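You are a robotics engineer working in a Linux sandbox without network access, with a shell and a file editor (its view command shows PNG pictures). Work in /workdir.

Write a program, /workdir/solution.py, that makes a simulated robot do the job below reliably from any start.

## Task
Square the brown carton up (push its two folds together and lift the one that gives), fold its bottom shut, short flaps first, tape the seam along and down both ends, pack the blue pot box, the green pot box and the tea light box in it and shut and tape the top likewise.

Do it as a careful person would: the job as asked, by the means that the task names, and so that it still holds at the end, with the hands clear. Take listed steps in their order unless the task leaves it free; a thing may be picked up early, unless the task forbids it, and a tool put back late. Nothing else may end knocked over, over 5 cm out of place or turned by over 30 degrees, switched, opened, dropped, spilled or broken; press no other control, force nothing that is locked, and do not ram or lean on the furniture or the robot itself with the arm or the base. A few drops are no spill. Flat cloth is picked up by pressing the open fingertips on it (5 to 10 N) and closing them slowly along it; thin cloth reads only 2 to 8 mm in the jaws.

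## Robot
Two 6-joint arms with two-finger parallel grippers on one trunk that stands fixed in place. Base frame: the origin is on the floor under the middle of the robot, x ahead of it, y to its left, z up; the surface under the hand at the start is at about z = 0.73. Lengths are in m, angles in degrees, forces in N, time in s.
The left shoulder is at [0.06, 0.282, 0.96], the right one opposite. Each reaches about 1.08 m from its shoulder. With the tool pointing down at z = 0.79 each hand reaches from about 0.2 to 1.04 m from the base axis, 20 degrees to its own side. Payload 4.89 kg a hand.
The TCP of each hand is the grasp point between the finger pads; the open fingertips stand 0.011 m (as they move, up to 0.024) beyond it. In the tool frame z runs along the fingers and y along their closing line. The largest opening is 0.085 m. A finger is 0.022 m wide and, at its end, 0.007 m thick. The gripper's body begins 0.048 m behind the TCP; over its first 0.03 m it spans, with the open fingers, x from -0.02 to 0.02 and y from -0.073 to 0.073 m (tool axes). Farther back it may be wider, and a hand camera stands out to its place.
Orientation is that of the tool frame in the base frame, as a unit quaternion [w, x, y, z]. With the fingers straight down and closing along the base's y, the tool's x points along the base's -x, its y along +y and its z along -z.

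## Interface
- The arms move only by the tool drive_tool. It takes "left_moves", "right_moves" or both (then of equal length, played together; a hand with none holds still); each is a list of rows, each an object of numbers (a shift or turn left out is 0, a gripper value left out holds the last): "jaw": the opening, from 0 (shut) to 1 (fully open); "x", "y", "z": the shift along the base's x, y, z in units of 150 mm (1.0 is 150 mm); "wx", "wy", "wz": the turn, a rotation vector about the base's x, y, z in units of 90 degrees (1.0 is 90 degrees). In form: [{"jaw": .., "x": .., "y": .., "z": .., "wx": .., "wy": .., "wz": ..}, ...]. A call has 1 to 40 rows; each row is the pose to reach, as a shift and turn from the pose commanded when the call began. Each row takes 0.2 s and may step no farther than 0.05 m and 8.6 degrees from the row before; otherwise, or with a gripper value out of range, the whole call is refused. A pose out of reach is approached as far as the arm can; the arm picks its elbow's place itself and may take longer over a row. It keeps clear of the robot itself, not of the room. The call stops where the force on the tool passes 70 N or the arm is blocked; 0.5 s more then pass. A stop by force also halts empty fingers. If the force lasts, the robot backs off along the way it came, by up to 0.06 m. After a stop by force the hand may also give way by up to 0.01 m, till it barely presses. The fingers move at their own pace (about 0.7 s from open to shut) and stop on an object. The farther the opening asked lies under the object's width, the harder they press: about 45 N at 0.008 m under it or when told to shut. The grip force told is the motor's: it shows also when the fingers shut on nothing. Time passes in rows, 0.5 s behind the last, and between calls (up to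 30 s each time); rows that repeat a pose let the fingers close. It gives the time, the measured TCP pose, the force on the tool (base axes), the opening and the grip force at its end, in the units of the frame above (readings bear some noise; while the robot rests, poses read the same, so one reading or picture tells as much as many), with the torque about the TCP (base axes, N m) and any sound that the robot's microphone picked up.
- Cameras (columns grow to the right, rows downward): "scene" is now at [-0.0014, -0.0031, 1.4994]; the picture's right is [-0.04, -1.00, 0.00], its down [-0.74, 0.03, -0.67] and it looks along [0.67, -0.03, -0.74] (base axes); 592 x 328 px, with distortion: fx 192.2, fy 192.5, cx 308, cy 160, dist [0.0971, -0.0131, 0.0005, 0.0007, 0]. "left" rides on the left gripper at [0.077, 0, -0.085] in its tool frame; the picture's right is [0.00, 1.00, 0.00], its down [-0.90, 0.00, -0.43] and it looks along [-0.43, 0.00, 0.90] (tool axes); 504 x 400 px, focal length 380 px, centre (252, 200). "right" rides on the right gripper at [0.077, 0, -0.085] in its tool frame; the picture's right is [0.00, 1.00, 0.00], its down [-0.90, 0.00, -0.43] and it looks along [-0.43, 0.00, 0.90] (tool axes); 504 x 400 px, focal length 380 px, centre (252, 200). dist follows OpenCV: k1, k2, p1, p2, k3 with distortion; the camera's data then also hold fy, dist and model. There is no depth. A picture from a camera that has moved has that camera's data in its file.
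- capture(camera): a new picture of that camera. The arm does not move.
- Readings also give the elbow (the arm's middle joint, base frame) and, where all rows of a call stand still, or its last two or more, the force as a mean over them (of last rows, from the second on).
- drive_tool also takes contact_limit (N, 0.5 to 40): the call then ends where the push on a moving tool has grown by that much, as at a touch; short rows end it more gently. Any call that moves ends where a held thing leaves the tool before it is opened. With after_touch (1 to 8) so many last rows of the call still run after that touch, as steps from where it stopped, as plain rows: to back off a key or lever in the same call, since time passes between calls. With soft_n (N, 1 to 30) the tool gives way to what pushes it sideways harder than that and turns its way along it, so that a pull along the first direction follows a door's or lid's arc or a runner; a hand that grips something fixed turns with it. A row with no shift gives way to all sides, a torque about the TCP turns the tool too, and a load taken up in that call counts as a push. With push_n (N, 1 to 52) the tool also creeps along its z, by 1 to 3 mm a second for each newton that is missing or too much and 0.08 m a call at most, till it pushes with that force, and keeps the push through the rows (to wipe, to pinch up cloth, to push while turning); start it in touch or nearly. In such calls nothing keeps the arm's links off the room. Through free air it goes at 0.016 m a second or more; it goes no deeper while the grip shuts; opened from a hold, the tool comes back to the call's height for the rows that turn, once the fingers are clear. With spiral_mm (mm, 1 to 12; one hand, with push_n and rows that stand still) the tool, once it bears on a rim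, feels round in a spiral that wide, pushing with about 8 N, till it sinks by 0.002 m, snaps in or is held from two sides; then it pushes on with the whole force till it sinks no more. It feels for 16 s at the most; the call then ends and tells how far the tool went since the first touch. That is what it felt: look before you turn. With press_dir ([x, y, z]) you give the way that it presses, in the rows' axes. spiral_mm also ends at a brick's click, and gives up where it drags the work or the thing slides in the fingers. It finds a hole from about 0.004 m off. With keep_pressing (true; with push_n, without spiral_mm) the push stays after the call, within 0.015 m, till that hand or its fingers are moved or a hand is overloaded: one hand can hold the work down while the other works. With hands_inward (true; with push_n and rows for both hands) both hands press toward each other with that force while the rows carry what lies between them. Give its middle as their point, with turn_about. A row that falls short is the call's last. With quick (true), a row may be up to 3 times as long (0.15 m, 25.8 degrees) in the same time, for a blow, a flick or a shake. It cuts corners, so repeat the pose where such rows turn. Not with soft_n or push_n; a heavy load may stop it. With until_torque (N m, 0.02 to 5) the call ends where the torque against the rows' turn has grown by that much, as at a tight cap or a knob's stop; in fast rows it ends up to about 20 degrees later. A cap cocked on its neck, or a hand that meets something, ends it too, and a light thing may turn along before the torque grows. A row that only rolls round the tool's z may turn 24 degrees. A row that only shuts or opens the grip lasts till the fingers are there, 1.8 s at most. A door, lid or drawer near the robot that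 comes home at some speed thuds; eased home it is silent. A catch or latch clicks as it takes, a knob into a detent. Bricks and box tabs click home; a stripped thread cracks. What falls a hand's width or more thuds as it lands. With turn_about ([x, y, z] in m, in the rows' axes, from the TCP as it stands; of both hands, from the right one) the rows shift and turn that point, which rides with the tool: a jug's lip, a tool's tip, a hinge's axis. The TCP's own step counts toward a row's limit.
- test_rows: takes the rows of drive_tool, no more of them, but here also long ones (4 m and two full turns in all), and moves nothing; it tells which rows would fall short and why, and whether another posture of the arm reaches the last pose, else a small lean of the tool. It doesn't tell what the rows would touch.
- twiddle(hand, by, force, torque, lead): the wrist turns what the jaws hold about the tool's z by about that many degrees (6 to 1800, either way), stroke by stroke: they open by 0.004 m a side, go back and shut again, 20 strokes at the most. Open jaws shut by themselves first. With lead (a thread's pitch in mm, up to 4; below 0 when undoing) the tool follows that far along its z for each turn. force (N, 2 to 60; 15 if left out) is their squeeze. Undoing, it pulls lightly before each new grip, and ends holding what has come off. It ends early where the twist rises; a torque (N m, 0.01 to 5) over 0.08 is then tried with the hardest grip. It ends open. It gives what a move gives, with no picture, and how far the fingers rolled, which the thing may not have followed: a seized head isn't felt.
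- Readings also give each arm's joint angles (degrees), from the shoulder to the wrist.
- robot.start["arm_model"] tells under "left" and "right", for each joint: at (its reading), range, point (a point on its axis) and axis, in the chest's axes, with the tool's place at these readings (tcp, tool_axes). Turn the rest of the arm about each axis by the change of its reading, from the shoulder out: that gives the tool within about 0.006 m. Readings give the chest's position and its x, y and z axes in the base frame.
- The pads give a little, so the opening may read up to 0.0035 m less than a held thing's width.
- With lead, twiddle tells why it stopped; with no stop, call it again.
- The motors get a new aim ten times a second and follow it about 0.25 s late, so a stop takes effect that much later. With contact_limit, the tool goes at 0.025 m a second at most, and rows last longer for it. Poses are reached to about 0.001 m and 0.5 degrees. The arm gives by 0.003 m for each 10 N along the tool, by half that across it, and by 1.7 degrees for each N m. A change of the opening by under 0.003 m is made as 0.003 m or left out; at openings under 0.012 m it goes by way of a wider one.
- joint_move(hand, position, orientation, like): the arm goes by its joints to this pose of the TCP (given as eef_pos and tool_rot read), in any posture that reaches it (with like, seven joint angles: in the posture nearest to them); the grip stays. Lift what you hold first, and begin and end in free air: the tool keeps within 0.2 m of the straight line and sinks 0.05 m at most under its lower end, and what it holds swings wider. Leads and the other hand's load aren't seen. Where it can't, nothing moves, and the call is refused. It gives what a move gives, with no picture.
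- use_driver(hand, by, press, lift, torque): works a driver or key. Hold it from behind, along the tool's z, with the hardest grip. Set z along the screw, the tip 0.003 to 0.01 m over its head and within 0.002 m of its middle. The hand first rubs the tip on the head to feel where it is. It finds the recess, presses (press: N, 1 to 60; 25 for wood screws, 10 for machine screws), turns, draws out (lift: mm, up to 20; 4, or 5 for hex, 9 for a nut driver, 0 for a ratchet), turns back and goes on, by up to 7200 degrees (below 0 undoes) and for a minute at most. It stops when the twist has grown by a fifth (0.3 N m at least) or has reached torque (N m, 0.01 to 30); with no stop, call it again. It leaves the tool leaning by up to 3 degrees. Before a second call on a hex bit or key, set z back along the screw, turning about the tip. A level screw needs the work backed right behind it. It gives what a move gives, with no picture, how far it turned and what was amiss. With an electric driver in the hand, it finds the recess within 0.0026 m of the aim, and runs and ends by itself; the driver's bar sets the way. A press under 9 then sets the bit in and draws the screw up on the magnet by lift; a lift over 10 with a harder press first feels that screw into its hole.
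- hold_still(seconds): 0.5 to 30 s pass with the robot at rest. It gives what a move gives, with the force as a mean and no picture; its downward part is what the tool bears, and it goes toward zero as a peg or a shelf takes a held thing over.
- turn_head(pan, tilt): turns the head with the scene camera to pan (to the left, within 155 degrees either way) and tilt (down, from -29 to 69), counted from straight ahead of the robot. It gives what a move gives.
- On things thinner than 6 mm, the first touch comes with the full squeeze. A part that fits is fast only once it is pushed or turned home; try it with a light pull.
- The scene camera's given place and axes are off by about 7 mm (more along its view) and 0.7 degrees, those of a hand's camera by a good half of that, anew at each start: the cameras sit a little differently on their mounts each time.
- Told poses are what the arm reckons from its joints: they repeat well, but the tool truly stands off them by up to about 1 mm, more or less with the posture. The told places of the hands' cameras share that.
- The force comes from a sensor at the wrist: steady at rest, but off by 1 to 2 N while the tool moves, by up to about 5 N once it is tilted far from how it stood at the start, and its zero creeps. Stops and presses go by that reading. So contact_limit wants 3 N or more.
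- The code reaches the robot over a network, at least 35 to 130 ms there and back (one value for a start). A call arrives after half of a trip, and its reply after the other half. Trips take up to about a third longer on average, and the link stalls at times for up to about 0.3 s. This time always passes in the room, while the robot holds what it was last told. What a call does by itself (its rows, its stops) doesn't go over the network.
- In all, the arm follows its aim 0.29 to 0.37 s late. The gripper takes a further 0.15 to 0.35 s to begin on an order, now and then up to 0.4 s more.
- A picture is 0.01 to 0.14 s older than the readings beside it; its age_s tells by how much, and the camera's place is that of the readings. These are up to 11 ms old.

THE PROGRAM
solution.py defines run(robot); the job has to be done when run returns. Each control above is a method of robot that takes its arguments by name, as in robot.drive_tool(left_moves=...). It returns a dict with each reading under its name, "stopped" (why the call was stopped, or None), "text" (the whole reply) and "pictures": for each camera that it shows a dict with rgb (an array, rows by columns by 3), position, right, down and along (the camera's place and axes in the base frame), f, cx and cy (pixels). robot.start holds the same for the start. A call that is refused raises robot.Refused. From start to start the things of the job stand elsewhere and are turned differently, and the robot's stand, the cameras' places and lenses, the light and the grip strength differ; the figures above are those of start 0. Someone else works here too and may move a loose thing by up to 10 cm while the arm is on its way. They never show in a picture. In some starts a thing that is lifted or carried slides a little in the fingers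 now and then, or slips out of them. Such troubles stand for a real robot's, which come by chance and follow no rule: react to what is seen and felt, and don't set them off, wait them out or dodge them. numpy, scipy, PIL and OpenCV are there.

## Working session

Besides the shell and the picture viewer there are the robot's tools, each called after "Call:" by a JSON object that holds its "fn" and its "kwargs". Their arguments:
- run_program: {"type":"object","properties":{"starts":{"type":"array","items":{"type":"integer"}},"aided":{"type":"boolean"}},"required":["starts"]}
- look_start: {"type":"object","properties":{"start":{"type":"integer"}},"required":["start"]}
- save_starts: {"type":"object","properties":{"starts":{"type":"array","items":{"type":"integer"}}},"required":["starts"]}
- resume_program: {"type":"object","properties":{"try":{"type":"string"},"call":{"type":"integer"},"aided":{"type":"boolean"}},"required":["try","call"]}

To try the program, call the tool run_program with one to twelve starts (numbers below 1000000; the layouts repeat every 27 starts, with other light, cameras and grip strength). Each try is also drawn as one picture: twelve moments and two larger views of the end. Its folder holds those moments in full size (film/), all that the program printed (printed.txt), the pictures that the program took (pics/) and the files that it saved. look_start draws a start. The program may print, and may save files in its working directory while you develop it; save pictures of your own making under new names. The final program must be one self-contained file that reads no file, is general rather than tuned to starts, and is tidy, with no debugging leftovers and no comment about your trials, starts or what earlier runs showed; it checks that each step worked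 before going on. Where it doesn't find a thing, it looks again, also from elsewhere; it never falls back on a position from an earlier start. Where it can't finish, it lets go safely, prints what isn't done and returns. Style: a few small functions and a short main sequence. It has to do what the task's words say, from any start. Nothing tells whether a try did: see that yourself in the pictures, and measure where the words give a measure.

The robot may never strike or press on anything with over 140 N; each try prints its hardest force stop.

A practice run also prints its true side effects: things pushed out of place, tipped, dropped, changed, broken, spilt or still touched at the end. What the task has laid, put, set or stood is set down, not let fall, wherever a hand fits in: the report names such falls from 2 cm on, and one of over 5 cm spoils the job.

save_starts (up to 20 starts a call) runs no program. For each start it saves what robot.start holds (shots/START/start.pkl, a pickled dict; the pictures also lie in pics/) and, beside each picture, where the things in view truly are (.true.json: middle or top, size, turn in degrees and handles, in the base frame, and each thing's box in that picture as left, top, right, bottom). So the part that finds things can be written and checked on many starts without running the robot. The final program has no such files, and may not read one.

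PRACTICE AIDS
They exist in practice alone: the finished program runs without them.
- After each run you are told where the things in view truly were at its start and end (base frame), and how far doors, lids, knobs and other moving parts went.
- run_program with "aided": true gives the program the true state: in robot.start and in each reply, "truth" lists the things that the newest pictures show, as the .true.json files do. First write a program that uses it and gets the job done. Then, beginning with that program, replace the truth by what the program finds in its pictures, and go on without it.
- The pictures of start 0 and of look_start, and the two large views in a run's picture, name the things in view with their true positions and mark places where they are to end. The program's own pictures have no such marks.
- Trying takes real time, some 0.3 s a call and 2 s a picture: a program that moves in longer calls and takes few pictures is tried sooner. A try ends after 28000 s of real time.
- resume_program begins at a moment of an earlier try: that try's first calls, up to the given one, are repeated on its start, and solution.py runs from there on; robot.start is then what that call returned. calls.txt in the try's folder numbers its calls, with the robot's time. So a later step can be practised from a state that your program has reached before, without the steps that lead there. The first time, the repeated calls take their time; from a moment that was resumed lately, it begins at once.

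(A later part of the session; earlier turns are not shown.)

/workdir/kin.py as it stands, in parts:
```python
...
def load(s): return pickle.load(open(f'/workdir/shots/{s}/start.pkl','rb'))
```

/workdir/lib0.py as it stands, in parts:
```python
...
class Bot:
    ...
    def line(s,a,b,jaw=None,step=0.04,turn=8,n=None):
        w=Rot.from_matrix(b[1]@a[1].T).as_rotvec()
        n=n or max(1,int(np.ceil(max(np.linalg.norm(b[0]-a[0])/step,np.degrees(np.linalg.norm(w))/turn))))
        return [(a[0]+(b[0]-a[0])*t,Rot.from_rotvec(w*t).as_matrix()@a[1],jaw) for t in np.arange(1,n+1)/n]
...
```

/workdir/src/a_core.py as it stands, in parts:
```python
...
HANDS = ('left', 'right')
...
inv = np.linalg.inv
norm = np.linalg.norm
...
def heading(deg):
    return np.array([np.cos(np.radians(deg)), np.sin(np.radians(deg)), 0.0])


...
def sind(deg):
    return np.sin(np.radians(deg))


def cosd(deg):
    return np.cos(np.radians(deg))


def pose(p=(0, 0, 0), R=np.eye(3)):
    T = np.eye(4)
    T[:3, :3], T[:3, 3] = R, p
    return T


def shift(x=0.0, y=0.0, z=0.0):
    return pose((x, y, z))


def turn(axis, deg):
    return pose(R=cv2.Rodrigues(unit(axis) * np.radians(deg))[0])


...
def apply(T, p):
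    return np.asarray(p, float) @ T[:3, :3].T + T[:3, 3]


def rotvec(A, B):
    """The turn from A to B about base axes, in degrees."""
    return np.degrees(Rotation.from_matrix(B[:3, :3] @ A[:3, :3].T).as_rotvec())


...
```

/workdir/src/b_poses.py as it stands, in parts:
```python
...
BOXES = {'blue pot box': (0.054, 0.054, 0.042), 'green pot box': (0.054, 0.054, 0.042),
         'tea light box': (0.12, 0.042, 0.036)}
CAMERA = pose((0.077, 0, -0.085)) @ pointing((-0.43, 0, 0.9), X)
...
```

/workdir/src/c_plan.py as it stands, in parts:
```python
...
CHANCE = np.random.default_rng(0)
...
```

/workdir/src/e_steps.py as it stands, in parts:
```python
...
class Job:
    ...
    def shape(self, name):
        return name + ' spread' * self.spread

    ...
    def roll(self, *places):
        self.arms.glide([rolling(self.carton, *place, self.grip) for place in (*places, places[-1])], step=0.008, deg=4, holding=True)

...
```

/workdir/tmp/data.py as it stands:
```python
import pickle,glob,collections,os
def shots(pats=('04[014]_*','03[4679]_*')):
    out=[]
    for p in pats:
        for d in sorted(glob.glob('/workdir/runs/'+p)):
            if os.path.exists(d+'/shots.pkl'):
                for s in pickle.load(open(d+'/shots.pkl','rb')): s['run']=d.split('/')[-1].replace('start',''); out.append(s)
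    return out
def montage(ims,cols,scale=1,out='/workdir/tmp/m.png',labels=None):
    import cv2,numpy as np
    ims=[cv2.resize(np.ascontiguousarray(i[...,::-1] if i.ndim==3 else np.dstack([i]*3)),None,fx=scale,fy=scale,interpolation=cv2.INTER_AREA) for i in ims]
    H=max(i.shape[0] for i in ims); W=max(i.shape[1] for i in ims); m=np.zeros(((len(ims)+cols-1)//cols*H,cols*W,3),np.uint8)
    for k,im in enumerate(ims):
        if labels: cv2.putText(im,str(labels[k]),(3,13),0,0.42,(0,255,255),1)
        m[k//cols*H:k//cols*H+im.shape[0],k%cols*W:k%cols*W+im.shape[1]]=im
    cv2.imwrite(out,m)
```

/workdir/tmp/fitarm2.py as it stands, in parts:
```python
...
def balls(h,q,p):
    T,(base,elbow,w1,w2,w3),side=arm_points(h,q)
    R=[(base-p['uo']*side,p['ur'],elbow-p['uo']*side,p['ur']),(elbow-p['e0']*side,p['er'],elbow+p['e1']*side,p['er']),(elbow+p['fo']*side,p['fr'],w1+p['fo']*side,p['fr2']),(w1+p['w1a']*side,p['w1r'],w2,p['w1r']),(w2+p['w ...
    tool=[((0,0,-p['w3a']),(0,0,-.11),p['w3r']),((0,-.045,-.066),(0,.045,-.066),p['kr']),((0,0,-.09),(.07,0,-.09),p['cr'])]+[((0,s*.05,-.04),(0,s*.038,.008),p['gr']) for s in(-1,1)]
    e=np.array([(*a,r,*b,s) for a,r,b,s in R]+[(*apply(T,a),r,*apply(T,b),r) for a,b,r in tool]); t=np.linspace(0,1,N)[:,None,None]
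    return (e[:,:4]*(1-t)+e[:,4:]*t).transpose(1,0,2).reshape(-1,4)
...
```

View /workdir/tmp/m.png

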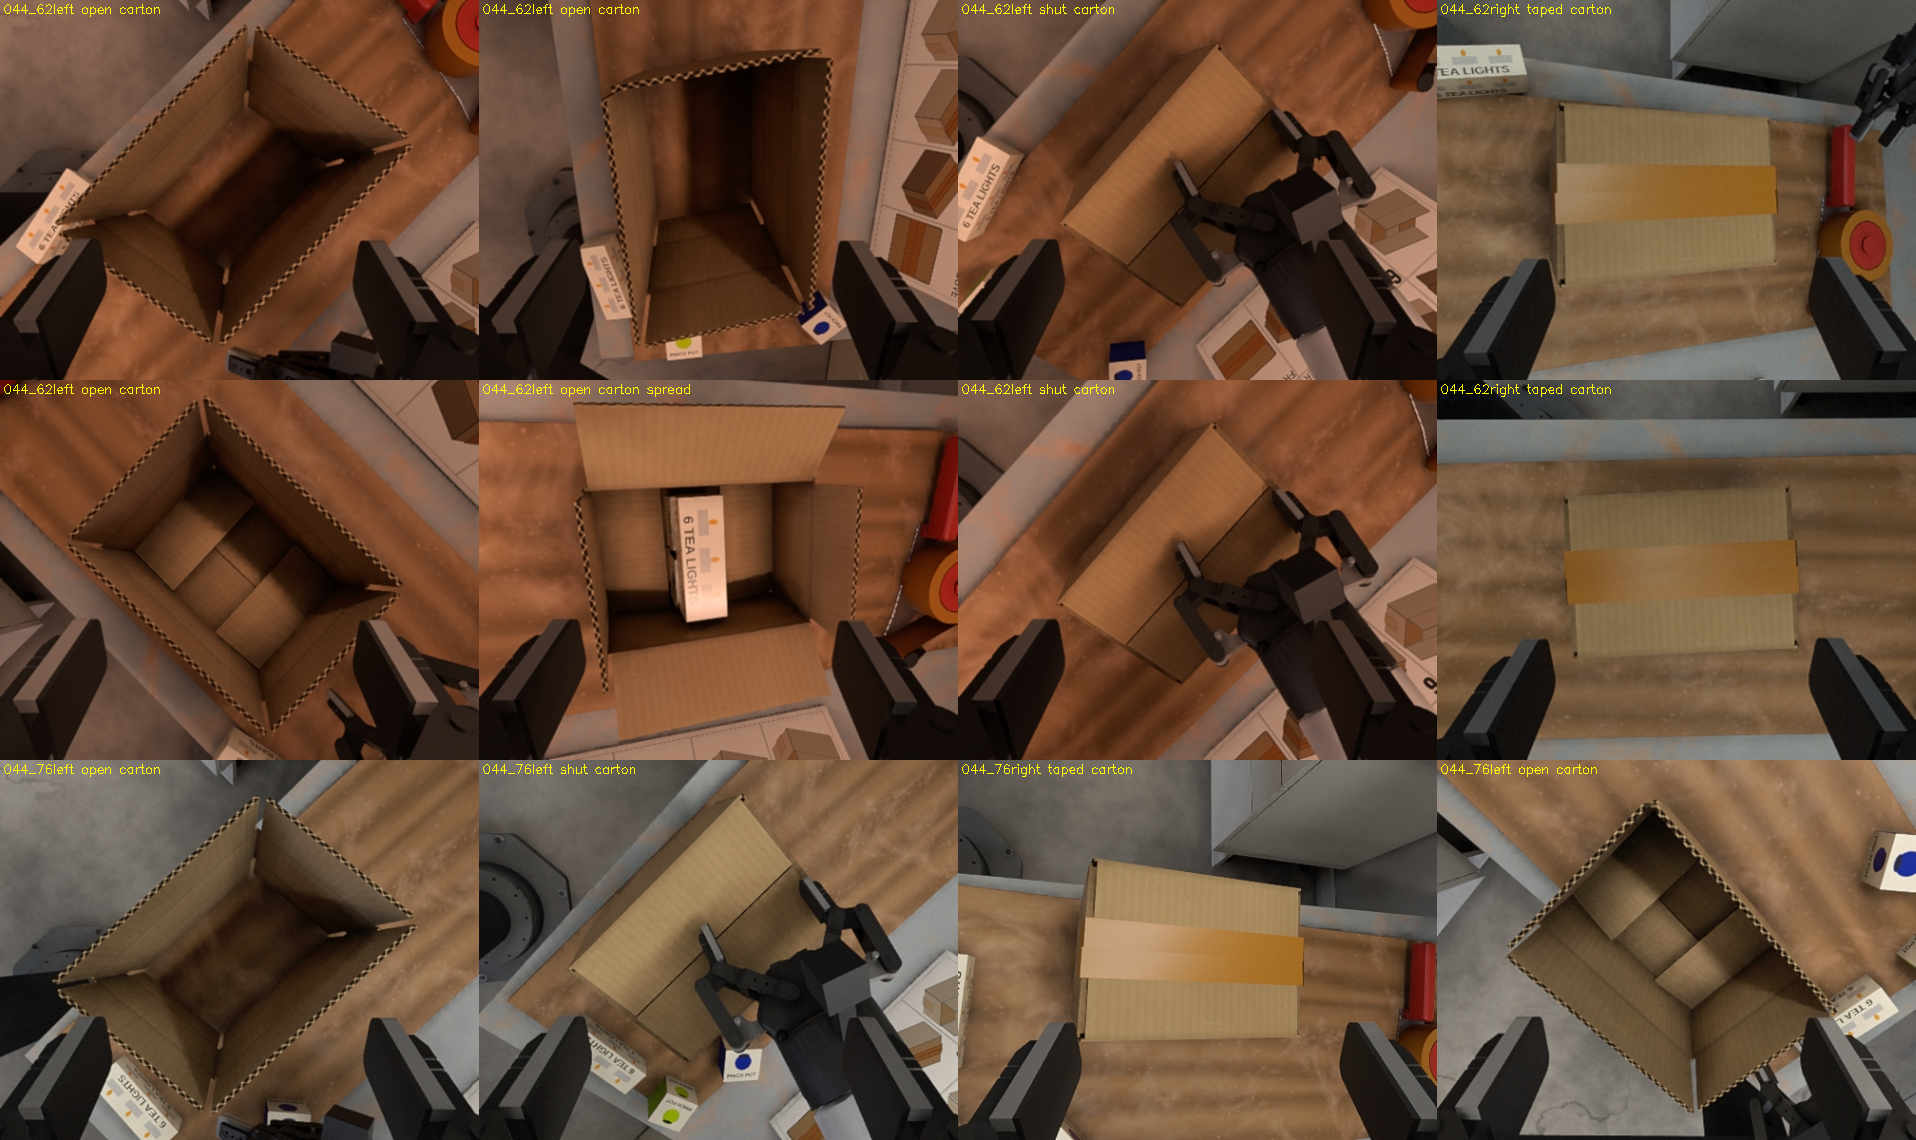

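```bash
cd /workdir; python3 - <<'E'
import sys,pickle; sys.path.insert(0,'tmp')
from data import *
S=[s for s in shots(['044_*']) if 'approach>find' in s['tag'] and s['camera']!='scene' and 'carton' in s['shape'] and s['run'] in('044_76',)]
print(len(S))
S=S[:16]
montage([s['pic']['rgb'] for s in S],4,0.8,labels=[s['run']+s['camera']+' '+s['shape'] for s in S])
E
```

```text
14
```

View /workdir/tmp/m.png

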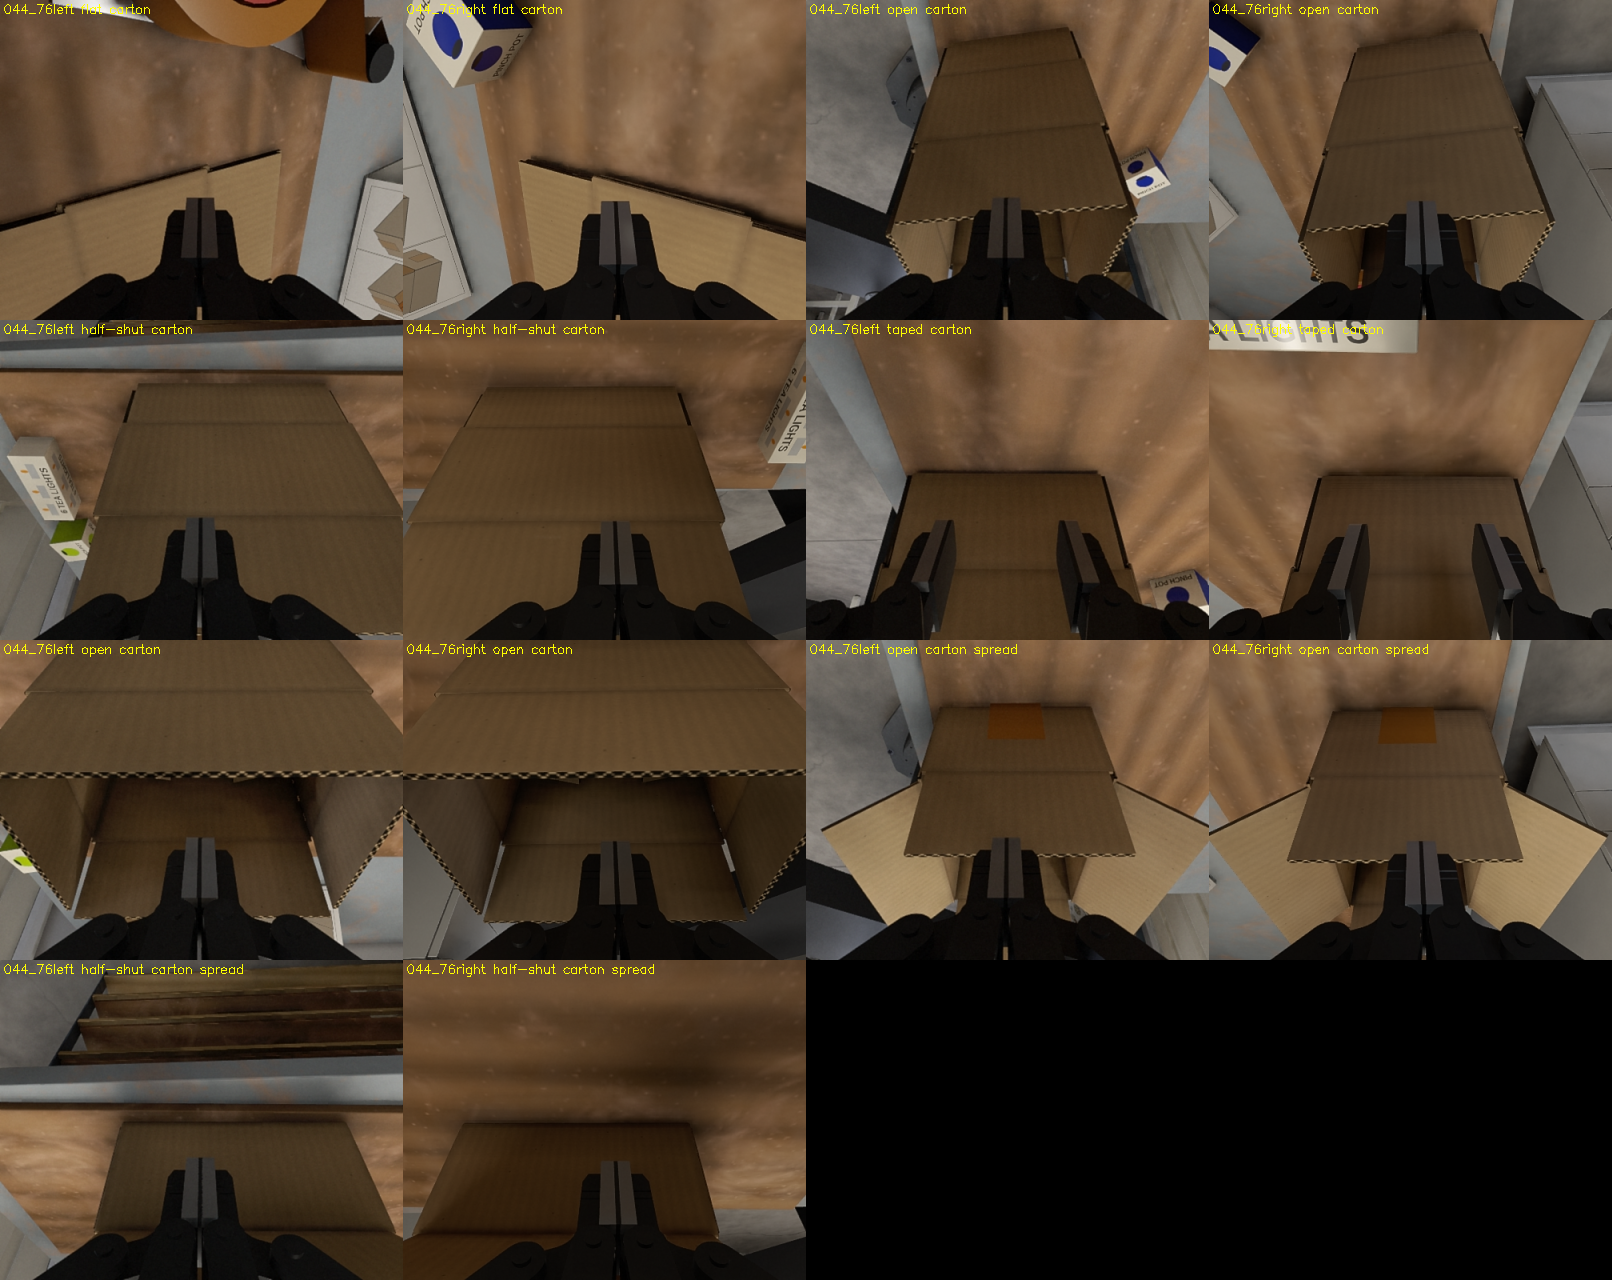

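```bash
cd /workdir; cat > tmp/v0.py <<'E'
import sys,pickle; sys.path.insert(0,'/workdir/tmp')
from data import *
src=''.join(open('/workdir/src/'+f).read() for f in ('a_core.py','b_poses.py','c_plan.py'))
exec(src)
def tool_of(r, hand):
    return pose(r[hand + '_eef_pos'], Rotation.from_quat(np.roll(r[hand + '_tool_rot'], -1)).as_matrix())
def cam_of(p): return pose(p['position'], np.array([p['right'],p['down'],p['along']]).T)
np.set_printoptions(precision=4,suppress=True,linewidth=200)
E
python3 - <<'E'
exec(open('/workdir/tmp/v0.py').read())
ims=[];L=[]
for i in (0,3,7,12):
    st=pickle.load(open('shots/%d/start.pkl'%i,'rb'))
    for h in HANDS:
        p=st['pictures'][h]; C=inv(tool_of(st,h))@cam_of(p)
        if i<4: print(C[:3].round(4),p['f'],p['cx'],p['cy'],st[h+'_grip_width'])
        im=cv2.resize(np.clip((p['rgb']/255.)**0.6*255,0,255).astype(np.uint8),None,fx=2,fy=2,interpolation=cv2.INTER_CUBIC)
        for s in (-1,1):
            P=np.array([[x,s*y,z] for x in (-.011,.011) for y in (.0425,.0495) for z in (.011,-.0265)])
            c=apply(inv(C),P); uv=(c[:,:2]/c[:,2:]*p['f']+[p['cx'],p['cy']])*2
            for a in range(8):
                for b in range(a):
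                    if bin(a^b).count('1')==1: cv2.line(im,tuple(uv[a].astype(int)),tuple(uv[b].astype(int)),(0,255,0),1)
        ims.append(im[420:]);L.append('%d %s'%(i,h))
montage(ims,2,0.95,labels=L)
E
```

```text
[[ 0.0003 -0.9028 -0.43    0.0764]
 [ 1.      0.0003  0.0001  0.0009]
 [ 0.     -0.43    0.9028 -0.0845]] 379.5 252.0 200.0 0.0851
[[ 0.0003 -0.9028 -0.43    0.0765]
 [ 1.      0.0003  0.0001  0.    ]
 [ 0.     -0.43    0.9028 -0.0846]] 379.5 252.0 200.0 0.0851
[[-0.0023 -0.9027 -0.4303  0.0765]
 [ 1.     -0.0017 -0.0017  0.0011]
 [ 0.0008 -0.4303  0.9027 -0.0844]] 379.5 252.0 200.0 0.0852
[[-0.001  -0.9031 -0.4297  0.0767]
 [ 1.     -0.0011 -0.0004 -0.0004]
 [-0.0002 -0.4297  0.9031 -0.0846]] 379.5 252.0 200.0 0.0852
```

View /workdir/tmp/m.png

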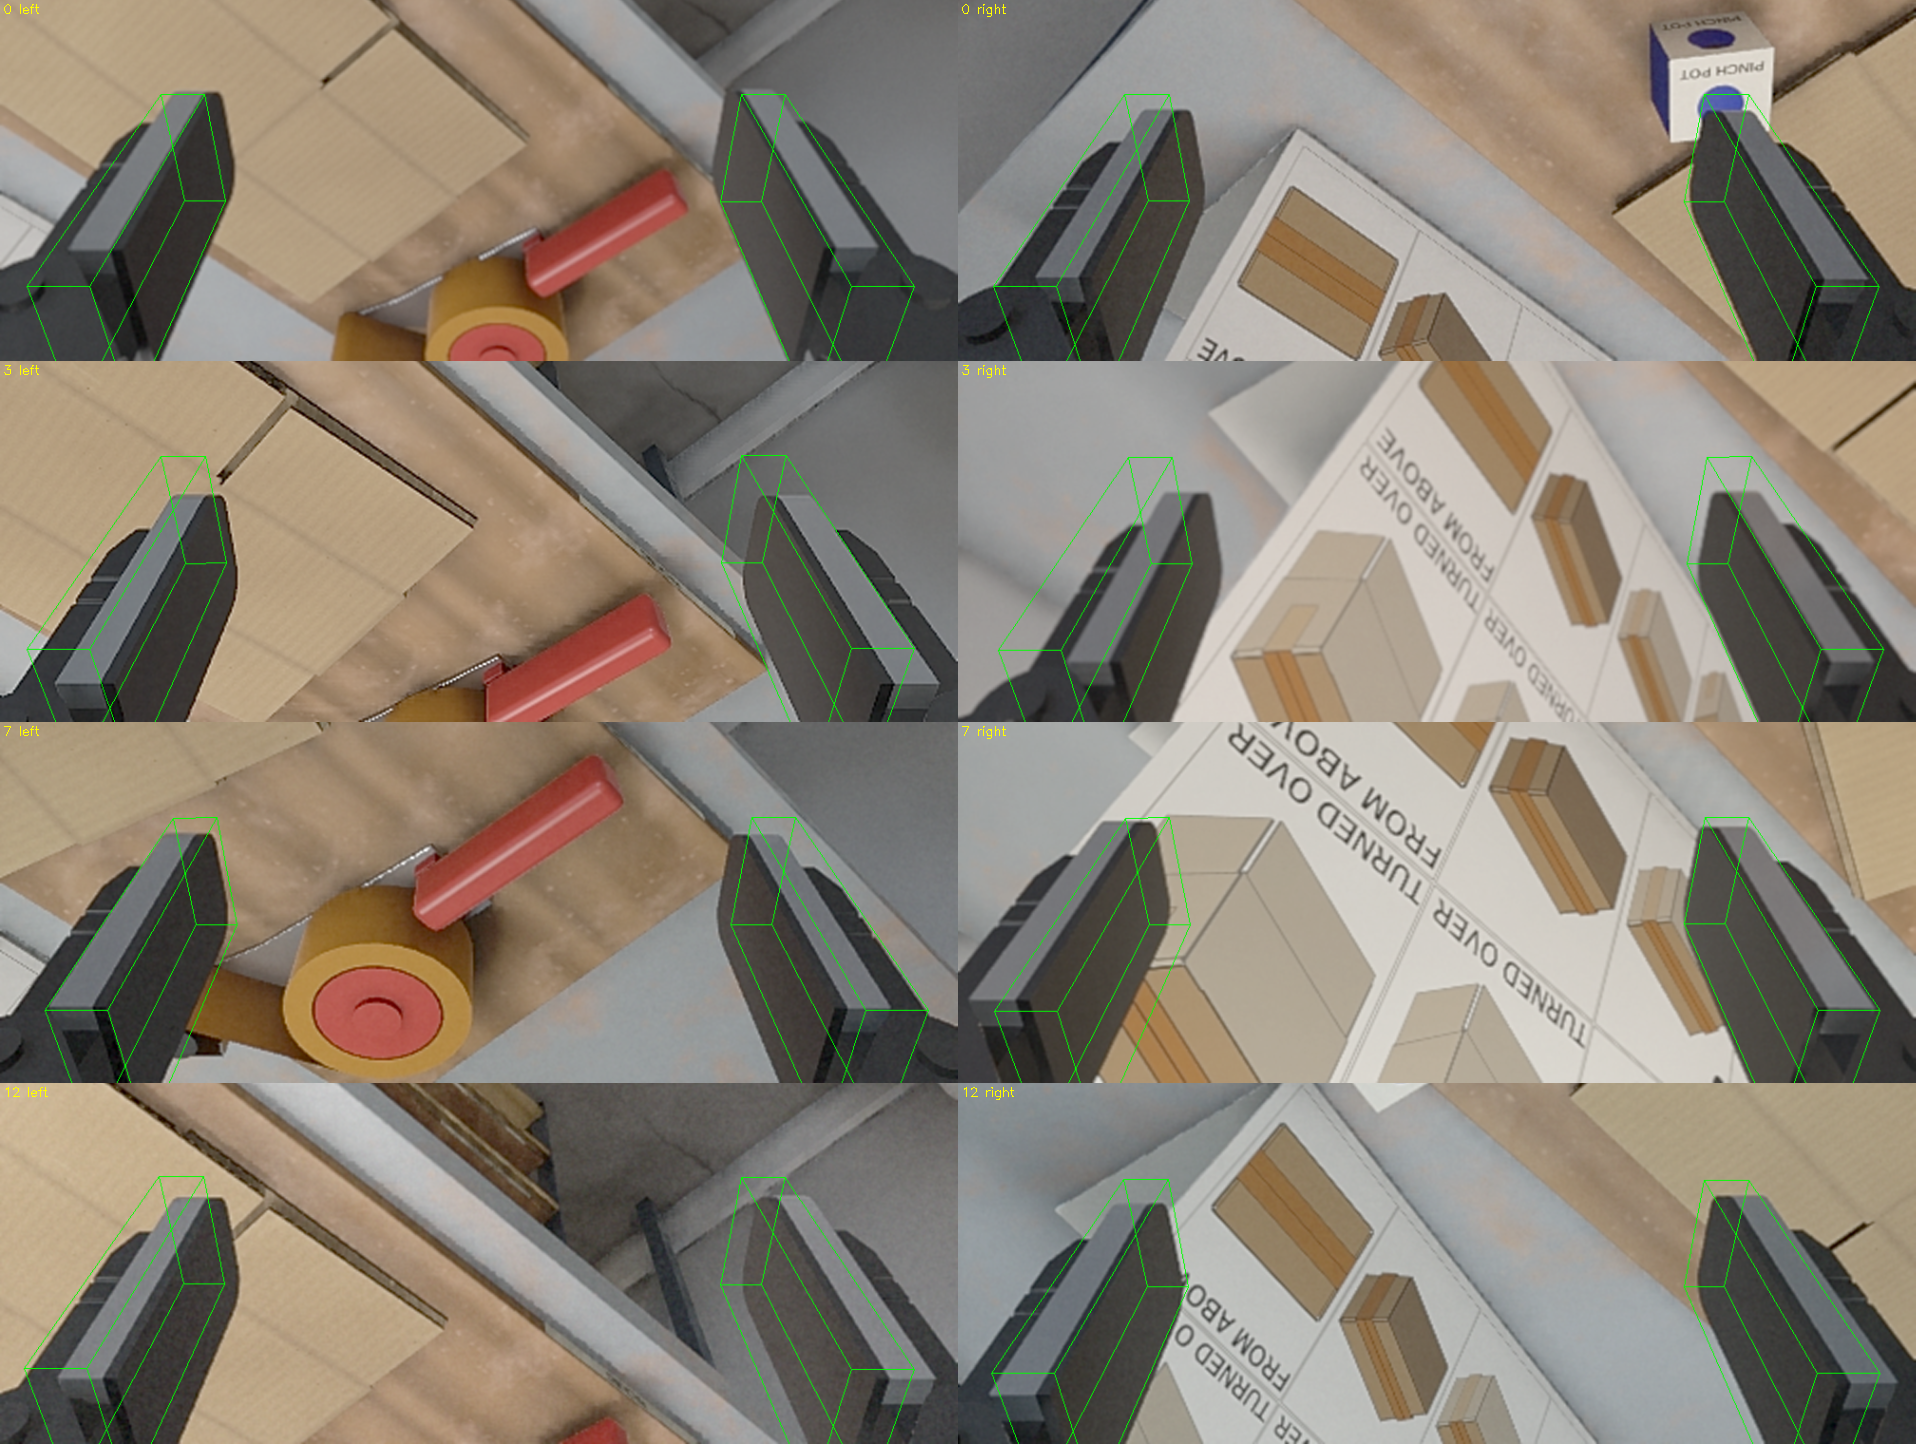

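```bash
cd /workdir; python3 - <<'E'
exec(open('/workdir/tmp/v0.py').read())
A=shots(['044_*'])
for run in ('044_54','044_62','044_76'):
  for h in HANDS:
    C=np.array([(lambda D: np.r_[D[:3,3]*1000,rotvec(np.eye(4),D)])(inv(CAMERA)@inv(tool_of(s['reading'],h))@cam_of(s['pic'])) for s in A if s['run']==run and s['camera']==h])
    print(run,h,len(C),C.mean(0).round(2),C.std(0).round(2))
S=[s for s in A if s.get('shape')=='tape gun' and s['camera']!='scene' and s['run']=='044_76'][:4]
S+=[s for s in A if s.get('shape')=='tape gun' and s['camera']!='scene' and s['run']=='044_62'][:4]
S+=[s for s in A if s.get('shape') in BOXES and s['camera']!='scene' and s['run']=='044_62'][-6:]
S+=[s for s in A if s.get('shape') in BOXES and s['camera']!='scene' and s['run']=='044_79'][:2]
montage([s['pic']['rgb'] for s in S],4,0.8,labels=[s['run']+s['camera']+' '+s['tag'][-20:] for s in S])
print(S[0]['truth']['red tape gun'])
E
```

```text
044_54 left 26 [ 0.2   0.    0.17  0.    0.05 89.98] [0.45 0.55 0.32 0.06 0.07 0.04]
044_54 right 27 [ 0.07 -0.02  0.51  0.04  0.05 89.96] [0.24 0.21 0.24 0.07 0.05 0.04]
044_62 left 31 [-0.01 -0.52  0.52 -0.    0.05 90.03] [0.43 0.59 0.35 0.07 0.06 0.06]
044_62 right 18 [ 0.21  0.02  0.6   0.03  0.04 89.97] [0.24 0.2  0.22 0.08 0.07 0.05]
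044_76 left 28 [ 0.   -0.02  0.81  0.03  0.02 89.95] [0.38 0.4  0.27 0.09 0.09 0.06]
044_76 right 20 [ 0.06 -0.07  0.56  0.09  0.06 90.01] [0.29 0.29 0.2  0.1  0.07 0.04]
{'name': 'red tape gun', 'centre': [0.917, 0.39, 0.771], 'size': [0.307, 0.125, 0.058], 'yaw': -53.0, 'tilt': 0, 'foot_top_z': [0.742, 0.8], 'handles': [[0.847, 0.454, 0.771]]}
```

View /workdir/tmp/m.png

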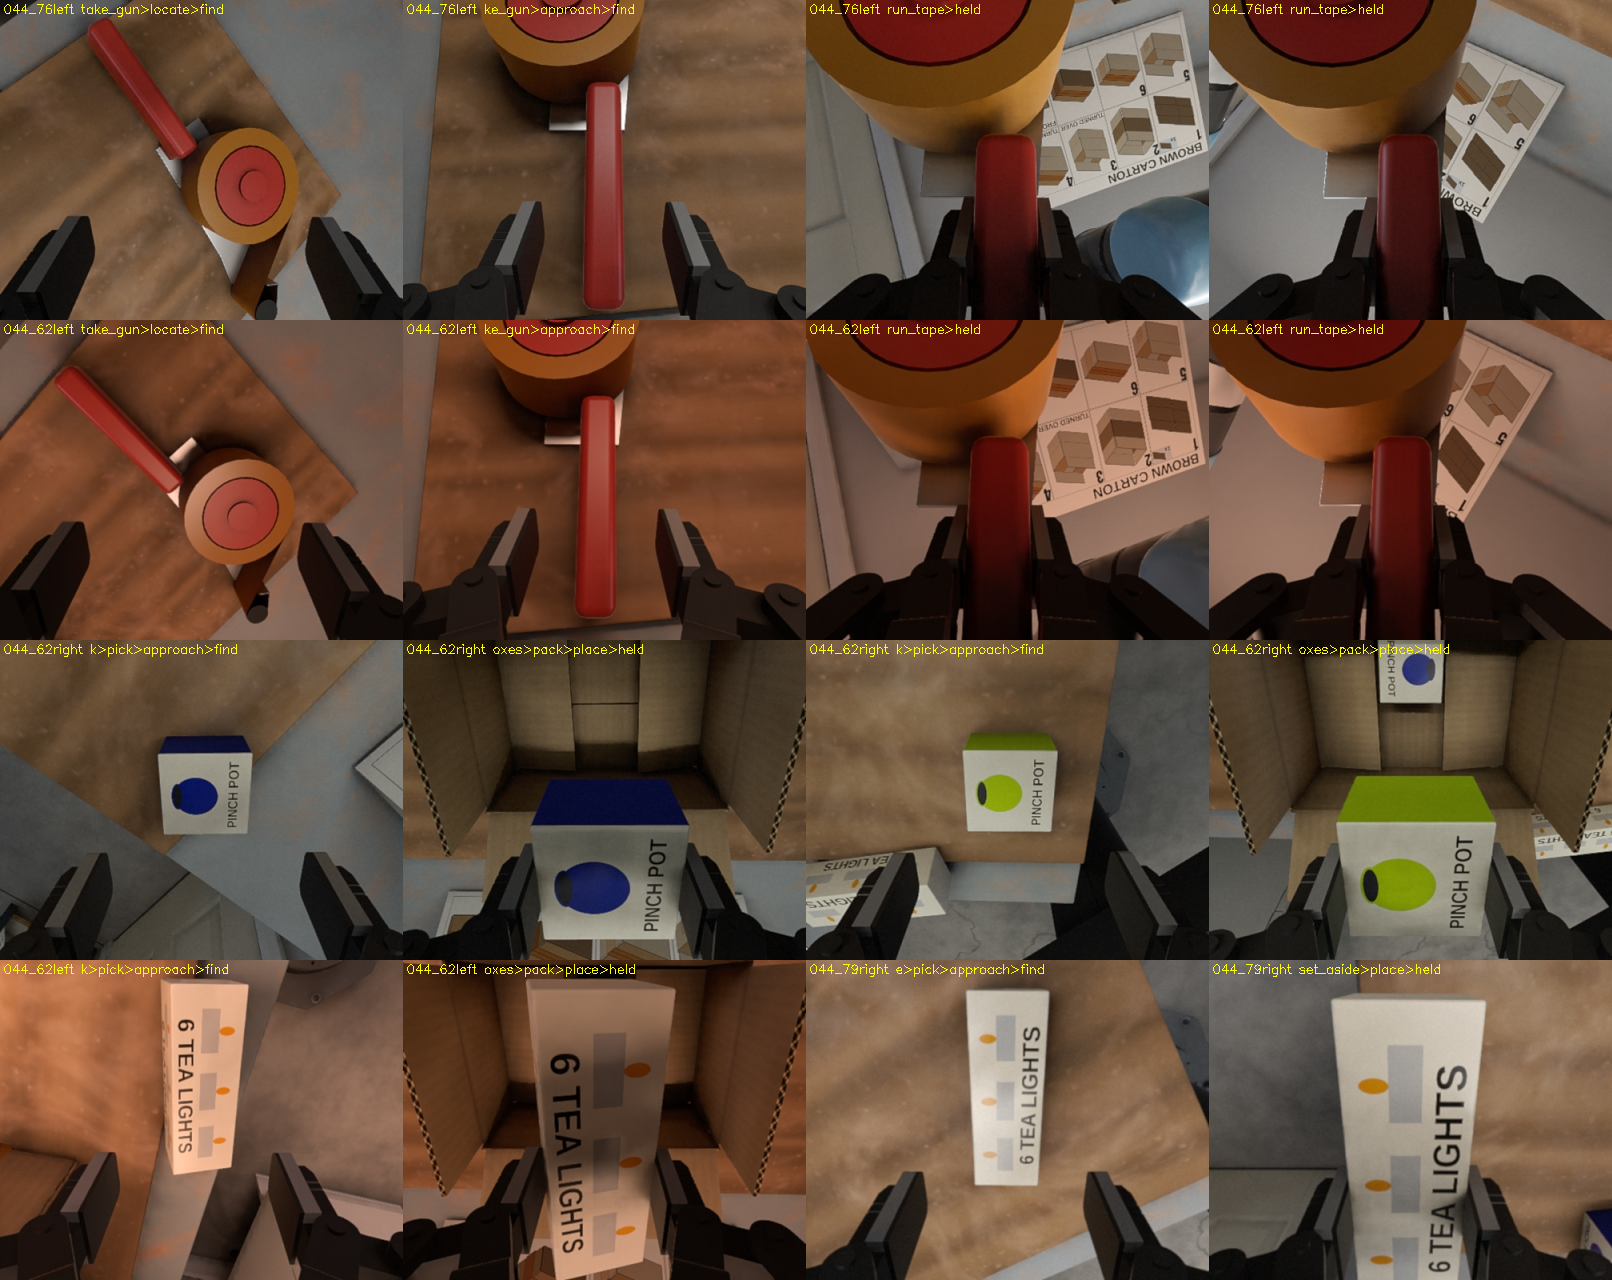

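```bash
cd /workdir
cat > src/d1_match.py <<'E'


# ---------------------------------------------------------------- matching shapes to pictures
# A shape is a list of convex outlines: frame, corners in that frame, and the tint by which the inside stands out, if any.

WHITE, RED, WARM = (0, 0, 1), (1.5, -1.5, 0), (1, 0, -1)
BY_CHANCE = 0.2


def rectangle(length, width):
    return np.array([[1, 1, 0], [-1, 1, 0], [-1, -1, 0], [1, -1, 0]]) * [length / 2, width / 2, 0]


def circle(radius):
    return radius * np.array([heading(deg) for deg in range(0, 360, 15)])


def hidden(eye, points, outlines):
    """Which points lie behind one of the rectangles."""
    behind = np.zeros(len(points), bool)
    for frame, corners, _ in outlines:
        if len(corners) == 4:
            a, b = apply(inv(frame), eye), apply(inv(frame), points)
            t = a[2] / (a[2] - b[:, 2] + 1e-12)
            behind |= (t > 0) & (t < 0.995) & (abs(a + t[:, None] * (b - a))[:, :2] < corners[0, :2]).all(axis=1)
    return behind


class View:
    """A picture, the pose of its camera, and the part of it that the balls of the arms leave free."""

    def __init__(self, picture, camera, balls):
        self.camera, self.maps = camera, {}
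        self.lens = np.array([[picture['f'], 0, picture['cx']], [0, picture.get('fy', picture['f']), picture['cy']], [0, 0, 1]])
        image = cv2.undistort(np.float32(picture['rgb']) + 10, self.lens, np.array(picture.get('dist', [0.0] * 5)))
        self.colours = np.log(np.maximum(image, 10))
        v, u = np.indices(image.shape[:2])
        rays = np.dstack([u, v, np.ones_like(u)]) @ inv(self.lens).T
        rays = np.float32(rays / norm(rays, axis=2, keepdims=True))
        free = image.min(axis=2) > 9.9
        for centre, radius in zip(apply(inv(camera), balls[:, :3]), balls[:, 3]):
            if norm(centre) > radius:
                free &= rays @ np.float32(centre) < np.sqrt(centre @ centre - radius ** 2)
        self.free = cv2.erode(np.uint8(free), np.ones((5, 5)), borderValue=0) > 0

    def pixels(self, points):
        """Of points in the camera's frame."""
        return points[..., :2] / np.maximum(points[..., 2:], 0.01) * np.diag(self.lens)[:2] + self.lens[:2, 2]

    def cells(self, points):
        u, v = np.moveaxis(self.pixels(points) + 0.5, -1, 0).astype(int)
        return v.clip(0, self.free.shape[0] - 1), u.clip(0, self.free.shape[1] - 1)

    def ridges(self, tint):
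        """For 24 directions, how strong an edge runs across that direction at each pixel, from 0 to 1."""
        grey = self.colours.mean(axis=2, keepdims=True)
        image = self.colours @ np.float32(tint) if tint else 2 * self.colours - grey
        (v, u), found = np.mgrid[-7:8, -7:8], [None] * 24
        for i in range(12):
            c, s = cosd(15 * i), sind(15 * i)
            kernel = (u * c + v * s) * np.exp(-(u * c + v * s) ** 2 / 2.9 - (v * c - u * s) ** 2 / 32)
            step = cv2.filter2D(image, -1, 2 * kernel / abs(kernel).sum())
            for j, size in ((i, step), (i + 12, -step)) if tint else ((i, norm(step, axis=2) / 1.7),):
                ahead, behind = (cv2.warpAffine(size, np.array([[1, 0, k * c], [0, 1, k * s]]), size.shape[::-1]) for k in (1, -1))
                found[j] = (size >= np.maximum(ahead, behind).clip(0)) * size ** 2 / (size ** 2 + 0.07 ** 2) * self.free
        return found if tint else found[:12] * 2

    def near_edges(self, tint, blur):
        if (tint, blur) not in self.maps:
            if not blur:
                maps = self.ridges(tint)
            else:
                disc = cv2.getStructuringElement(cv2.MORPH_ELLIPSE, (2 * blur + 1,) * 2)
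                maps = [cv2.GaussianBlur(cv2.dilate(one, disc), None, 0.8 * blur) for one in self.near_edges(tint, 0)]
            self.maps[tint, blur] = np.array(maps, np.float32)
        return self.maps[tint, blur]

    def marks(self, outlines):
        """For each outline, points on its visible edges, and the direction in which the inside lies from each."""
        eye = self.camera[:3, 3]
        for frame, corners, _ in outlines:
            seen_from = inv(self.camera) @ frame
            if corners[:, 2].any():
                corners = corners[cv2.convexHull(np.float32(self.pixels(apply(seen_from, corners))), None, True, False)[:, 0]]
            elif apply(inv(frame), eye)[2] < 0:
                corners = corners[::-1]
            ring = np.vstack([corners, corners[:1]])
            along = np.r_[0, np.cumsum(norm(np.diff(ring, axis=0), axis=1))]
            step = min(along[-1] / 48, 0.012)
            points, ahead = (np.array([np.interp(np.arange(d, along[-1], step) + more, along, axis) for axis in ring.T]).T
                             for d, more in ((step / 2, 0), (step / 2, 1e-4)))
            u, v = (self.pixels(apply(seen_from, ahead)) - self.pixels(apply(seen_from, points))).T
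            shown = ~hidden(eye, apply(frame, points), outlines)
            yield points[shown], np.round(np.degrees(np.arctan2(-u, v)) / 15).astype(int)[shown] % 24


class Match:
    """How well shape(values) lies on the edges in the views, for values near the given ones."""

    def __init__(self, views, shape, values):
        outlines, nudged = shape(values), [shape(values + nudge) for nudge in 1e-4 * np.eye(len(values))]
        self.values, self.groups = values, []
        for view in views:
            for i, (points, directions) in enumerate(view.marks(outlines)):
                here, *there = (apply(inv(view.camera) @ some[i][0], points) for some in [outlines] + nudged)
                if len(points):
                    self.groups.append((view, outlines[i][2], directions, np.float32(here), np.float32((np.array(there) - here) / 1e-4)))

    def look_up(self, trials, tolerance):
        """For each trial and each mark: how near it is to a strong edge, and whether it can be seen."""
        strength, seen = [], []
        for view, tint, directions, points, slopes in self.groups:
            blur = 2 ** int(np.log2(np.clip(tolerance * view.lens[0, 0] / np.median(norm(points, axis=1)), 1, 16)))
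            v, u = view.cells(points + np.tensordot(np.float32(trials - self.values), slopes, 1))
            strength.append(view.near_edges(tint, blur)[directions, v, u])
            seen.append(view.free[v, u])
        return np.hstack(strength), np.hstack(seen)

    def scores(self, trials, tolerance):
        strength, seen = self.look_up(trials, tolerance)
        return ((strength - BY_CHANCE) * seen).sum(axis=1)

    def support(self):
        """The mean strength of the edges under the marks that can be seen."""
        strength, seen = self.look_up(self.values[None], 0.002)
        return strength[seen].sum() / max(seen.sum(), 20)


def refined(views, shape, start, spread):
    """The match near the start values, found by ever narrower random trials."""
    values, scatter = np.array(start, float), np.diag(spread) ** 2
    for tolerance in (0.008, 0.004, 0.002, 0.001):
        match = Match(views, shape, values)
        for _ in range(4):
            trials = CHANCE.multivariate_normal(values, scatter, 400)
            scores = match.scores(trials, tolerance) - 0.5 * (((trials - start) / spread) ** 2).sum(axis=1)
            leading = trials[np.argsort(-scores)[:40]]
            values, scatter = leading.mean(axis=0), 1.5 * np.cov(leading.T) + np.diag(spread) ** 2 * (10 * tolerance) ** 2
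    return Match(views, shape, values)


def searched(views, shape, spread, reach, yaws, count=3):
    """Matches for the most likely places; the first three values are x, y and yaw."""
    grid = np.array([(x, y) + (0,) * (len(spread) - 2) for x in np.arange(-reach[0], reach[0], 0.006)
                     for y in np.arange(-reach[1], reach[1], 0.006)])
    trials = [grid + yaw * np.eye(len(spread))[2] for yaw in yaws]
    scores = np.hstack([Match(views, shape, some.mean(axis=0)).scores(some, 0.008) for some in trials])
    trials, found = np.vstack(trials), []
    for _ in range(count):
        start = trials[np.argmax(scores)]
        scores[norm(trials[:, :2] - start[:2], axis=1) < 0.025] = -np.inf
        found.append(refined(views, shape, start, spread))
    return sorted(found, key=lambda match: -match.scores(match.values[None], 0.002)[0])
E
cat > tmp/v1.py <<'E'
exec(open('/workdir/tmp/v0.py').read())
exec(open('/workdir/src/d1_match.py').read())
import time
def draw(view,rgb,outlines,scale=2,colour=(0,255,0),im=None):
    if im is None:
        im=np.clip(((np.exp(view.colours)-10).clip(0)/255.)**0.7*255,0,255)
        im[~view.free]*=[0.7,0.7,1.0]; im[~view.free]+=[0,0,40]
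        im=cv2.resize(im.clip(0,255).astype(np.uint8),None,fx=scale,fy=scale,interpolation=cv2.INTER_CUBIC)
    for (T,_,t),(P,d) in zip(outlines,view.marks(outlines)):
        for (u,v),k in zip(view.pixels(apply(inv(view.camera)@T,P)),d):
            if abs(u)<2000 and abs(v)<2000:
                c=(int((u+.5)*scale),int((v+.5)*scale)); cv2.circle(im,c,1,colour,-1)
                if t: cv2.line(im,c,(int(c[0]+4*cosd(15*k)),int(c[1]+4*sind(15*k))),colour,1)
    return im
E
python3 - <<'E'
exec(open('/workdir/tmp/v1.py').read())
PIC=CAMERA@turn(Z,90)
def pads(v):
    T=PIC@pose(v[:3])@turn(X,v[3]+1e-9)@turn(Y,v[4]+1e-9)@turn(Z,v[5]+1e-9)@inv(PIC)
    out=[]
    for s in (-1,1):
        out.append((T@shift(0.011,s*0.047,-0.0085)@turn(Y,90),rectangle(0.0375,0.0062),None))
        out.append((T@shift(0,s*0.0425,-0.0085)@turn(X,90),rectangle(0.022,0.0375),None))
    return out
ims=[];R=[]
for i in range(0,27):
    st=pickle.load(open('shots/%d/start.pkl'%i,'rb'))
    for h in HANDS:
        t=time.time()
        v=View(st['pictures'][h],PIC,np.zeros((0,4)))
        m=refined([v],pads,np.zeros(6),np.array([.003,.003,.004,.3,.3,.3]))
        R.append(m.values*[1000,1000,1000,1,1,1])
        print(i,h,R[-1].round(2),round(m.support(),2),round(time.time()-t,1))
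        if i in (0,3,7,12): ims.append(draw(v,0,pads(m.values))[420:])
print(np.mean(R,0),np.std(R,0))
montage(ims,2,0.95)
E
```

```text
0 left [-0.6  -2.06  6.88 -0.12 -0.15  0.01] 0.88 1.1
0 right [ 1.27 -0.71  5.78 -0.06 -0.01  0.12] 0.81 1.2
1 left [-3.46  0.06  4.55 -0.08 -0.14 -0.02] 0.88 1.0
1 right [-2.75 -1.34  7.96 -0.17 -0.08 -0.25] 0.79 2.2
2 left [-2.15 -2.4  -1.49 -0.01  0.    0.28] 0.87 1.5
2 right [-3.88  3.9   6.3  -0.17 -0.04  0.02] 0.87 1.2
3 left [ 2.    3.3   0.1  -0.25  0.    0.1 ] 0.86 1.1
3 right [ 3.9   4.76  7.11 -0.19  0.05 -0.  ] 0.87 1.0
4 left [ 1.21 -3.68  3.22  0.03 -0.2  -0.13] 0.9 1.1
4 right [ 1.48 -0.97  7.24 -0.09 -0.    0.02] 0.73 1.4
5 left [-0.11  0.51  9.08  0.17 -0.07 -0.26] 0.86 1.2
5 right [-1.58  0.32  5.12  0.25  0.24 -0.29] 0.86 1.2
6 left [-1.28 -0.71  3.42 -0.11 -0.03 -0.24] 0.89 1.7
6 right [-0.72 -1.09 -1.49 -0.06 -0.02  0.13] 0.87 1.3
7 left [-1.91  0.1   4.75  0.01  0.11 -0.27] 0.83 1.0
7 right [-1.89 -3.42  1.63 -0.01 -0.12 -0.05] 0.74 1.0
8 left [-2.96 -0.72  6.03 -0.07  0.04  0.28] 0.88 1.1
8 right [ 3.71 -4.6   2.35  0.12 -0.06  0.02] 0.9 1.0
9 left [ 0.49  1.42 -1.37 -0.05  0.01 -0.05] 0.86 1.0
9 right [-0.66 -0.15  5.23 -0.07  0.13  0.08] 0.89 1.0
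10 left [ 0.2  -1.07  4.29  0.36  0.04  0.05] 0.87 1.1
10 right [-0.93 -2.22 -5.7   0.2  -0.09 -0.01] 0.85 1.0
11 left [-1.57 -0.17 -2.24 -0.14  0.04  0.1 ] 0.84 1.1
11 right [-3.66 -1.92 -5.4  -0.33  0.16  0.21] 0.83 1.0
12 left [ 1.95 -2.82  7.93  0.03  0.05  0.06] 0.75 1.0
12 right [ 1.28  0.9  -2.02  0.15 -0.33 -0.28] 0.84 1.0
13 left [ 3.31 -2.73 -4.73  0.01  0.08 -0.06] 0.74 1.5
13 right [ 2.4  -4.33 -2.94 -0.07  0.6  -0.15] 0.81 1.4
14 left [ 0.69 -0.09 -6.97 -0.1   0.15 -0.04] 0.86 1.2
14 right [ 1.81 -0.78  7.05 -0.07 -0.05 -0.15] 0.91 1.0
15 left [-2.78 -1.22  0.65 -0.01  0.05  0.2 ] 0.89 1.0
15 right [ 3.14 -1.31 -0.58  0.02  0.05 -0.02] 0.85 1.0
16 left [-3.    4.66 -2.77  0.05 -0.23 -0.  ] 0.87 1.0
16 right [-3.19 -1.3  -1.37 -0.09 -0.12  0.17] 0.87 1.0
17 left [ 0.06 -4.75 -5.   -0.   -0.04 -0.02] 0.69 1.0
17 right [ 0.34  3.79  2.1  -0.2   0.05  0.11] 0.88 1.0
18 left [ 1.27 -0.19  1.06 -0.01 -0.32  0.17] 0.85 1.0
18 right [ 2.91  3.    5.73 -0.1  -0.01 -0.09] 0.88 1.1
19 left [-1.65 -1.62  2.03  0.08 -0.01  0.03] 0.78 1.0
19 right [ 2.29 -0.55  9.47 -0.02 -0.11  0.02] 0.87 1.1
20 left [-0.85 -1.84 -0.83  0.01 -0.17 -0.19] 0.89 1.0
20 right [-2.5  -3.39  6.29  0.   -0.13  0.04] 0.88 1.1
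21 left [ 1.71 -0.24 -2.14 -0.07  0.12  0.04] 0.89 1.0
21 right [ 1.86 -6.44  0.61  0.12  0.07  0.21] 0.78 1.1
22 left [ 1.63 -1.39  4.67 -0.02 -0.03  0.23] 0.9 1.1
22 right [ 2.58  5.32 -3.31  0.06  0.24  0.32] 0.79 1.1
23 left [-1.    1.29 -2.56 -0.16 -0.01  0.09] 0.85 1.1
23 right [-2.41 -0.75  9.43  0.24  0.07  0.31] 0.81 1.0
24 left [ 0.63  1.4  -2.   -0.03  0.18 -0.32] 0.85 1.0
24 right [ 4.05  1.4  -1.16 -0.15  0.04 -0.04] 0.87 1.0
25 left [-1.26  0.11 -6.92  0.    0.16  0.02] 0.82 1.0
25 right [-8.91 -0.57  9.31  0.06 -0.15 -0.28] 0.73 1.0
26 left [ 0.2   2.24  5.69 -0.1   0.06  0.09] 0.88 1.1
26 right [-1.65  0.2  -2.56 -0.25 -0.36 -0.03] 0.83 1.0
[-0.2027 -0.4603  1.8061 -0.0274 -0.0056  0.005 ] [2.4513 2.4366 4.6423 0.1298 0.1542 0.1626]
```

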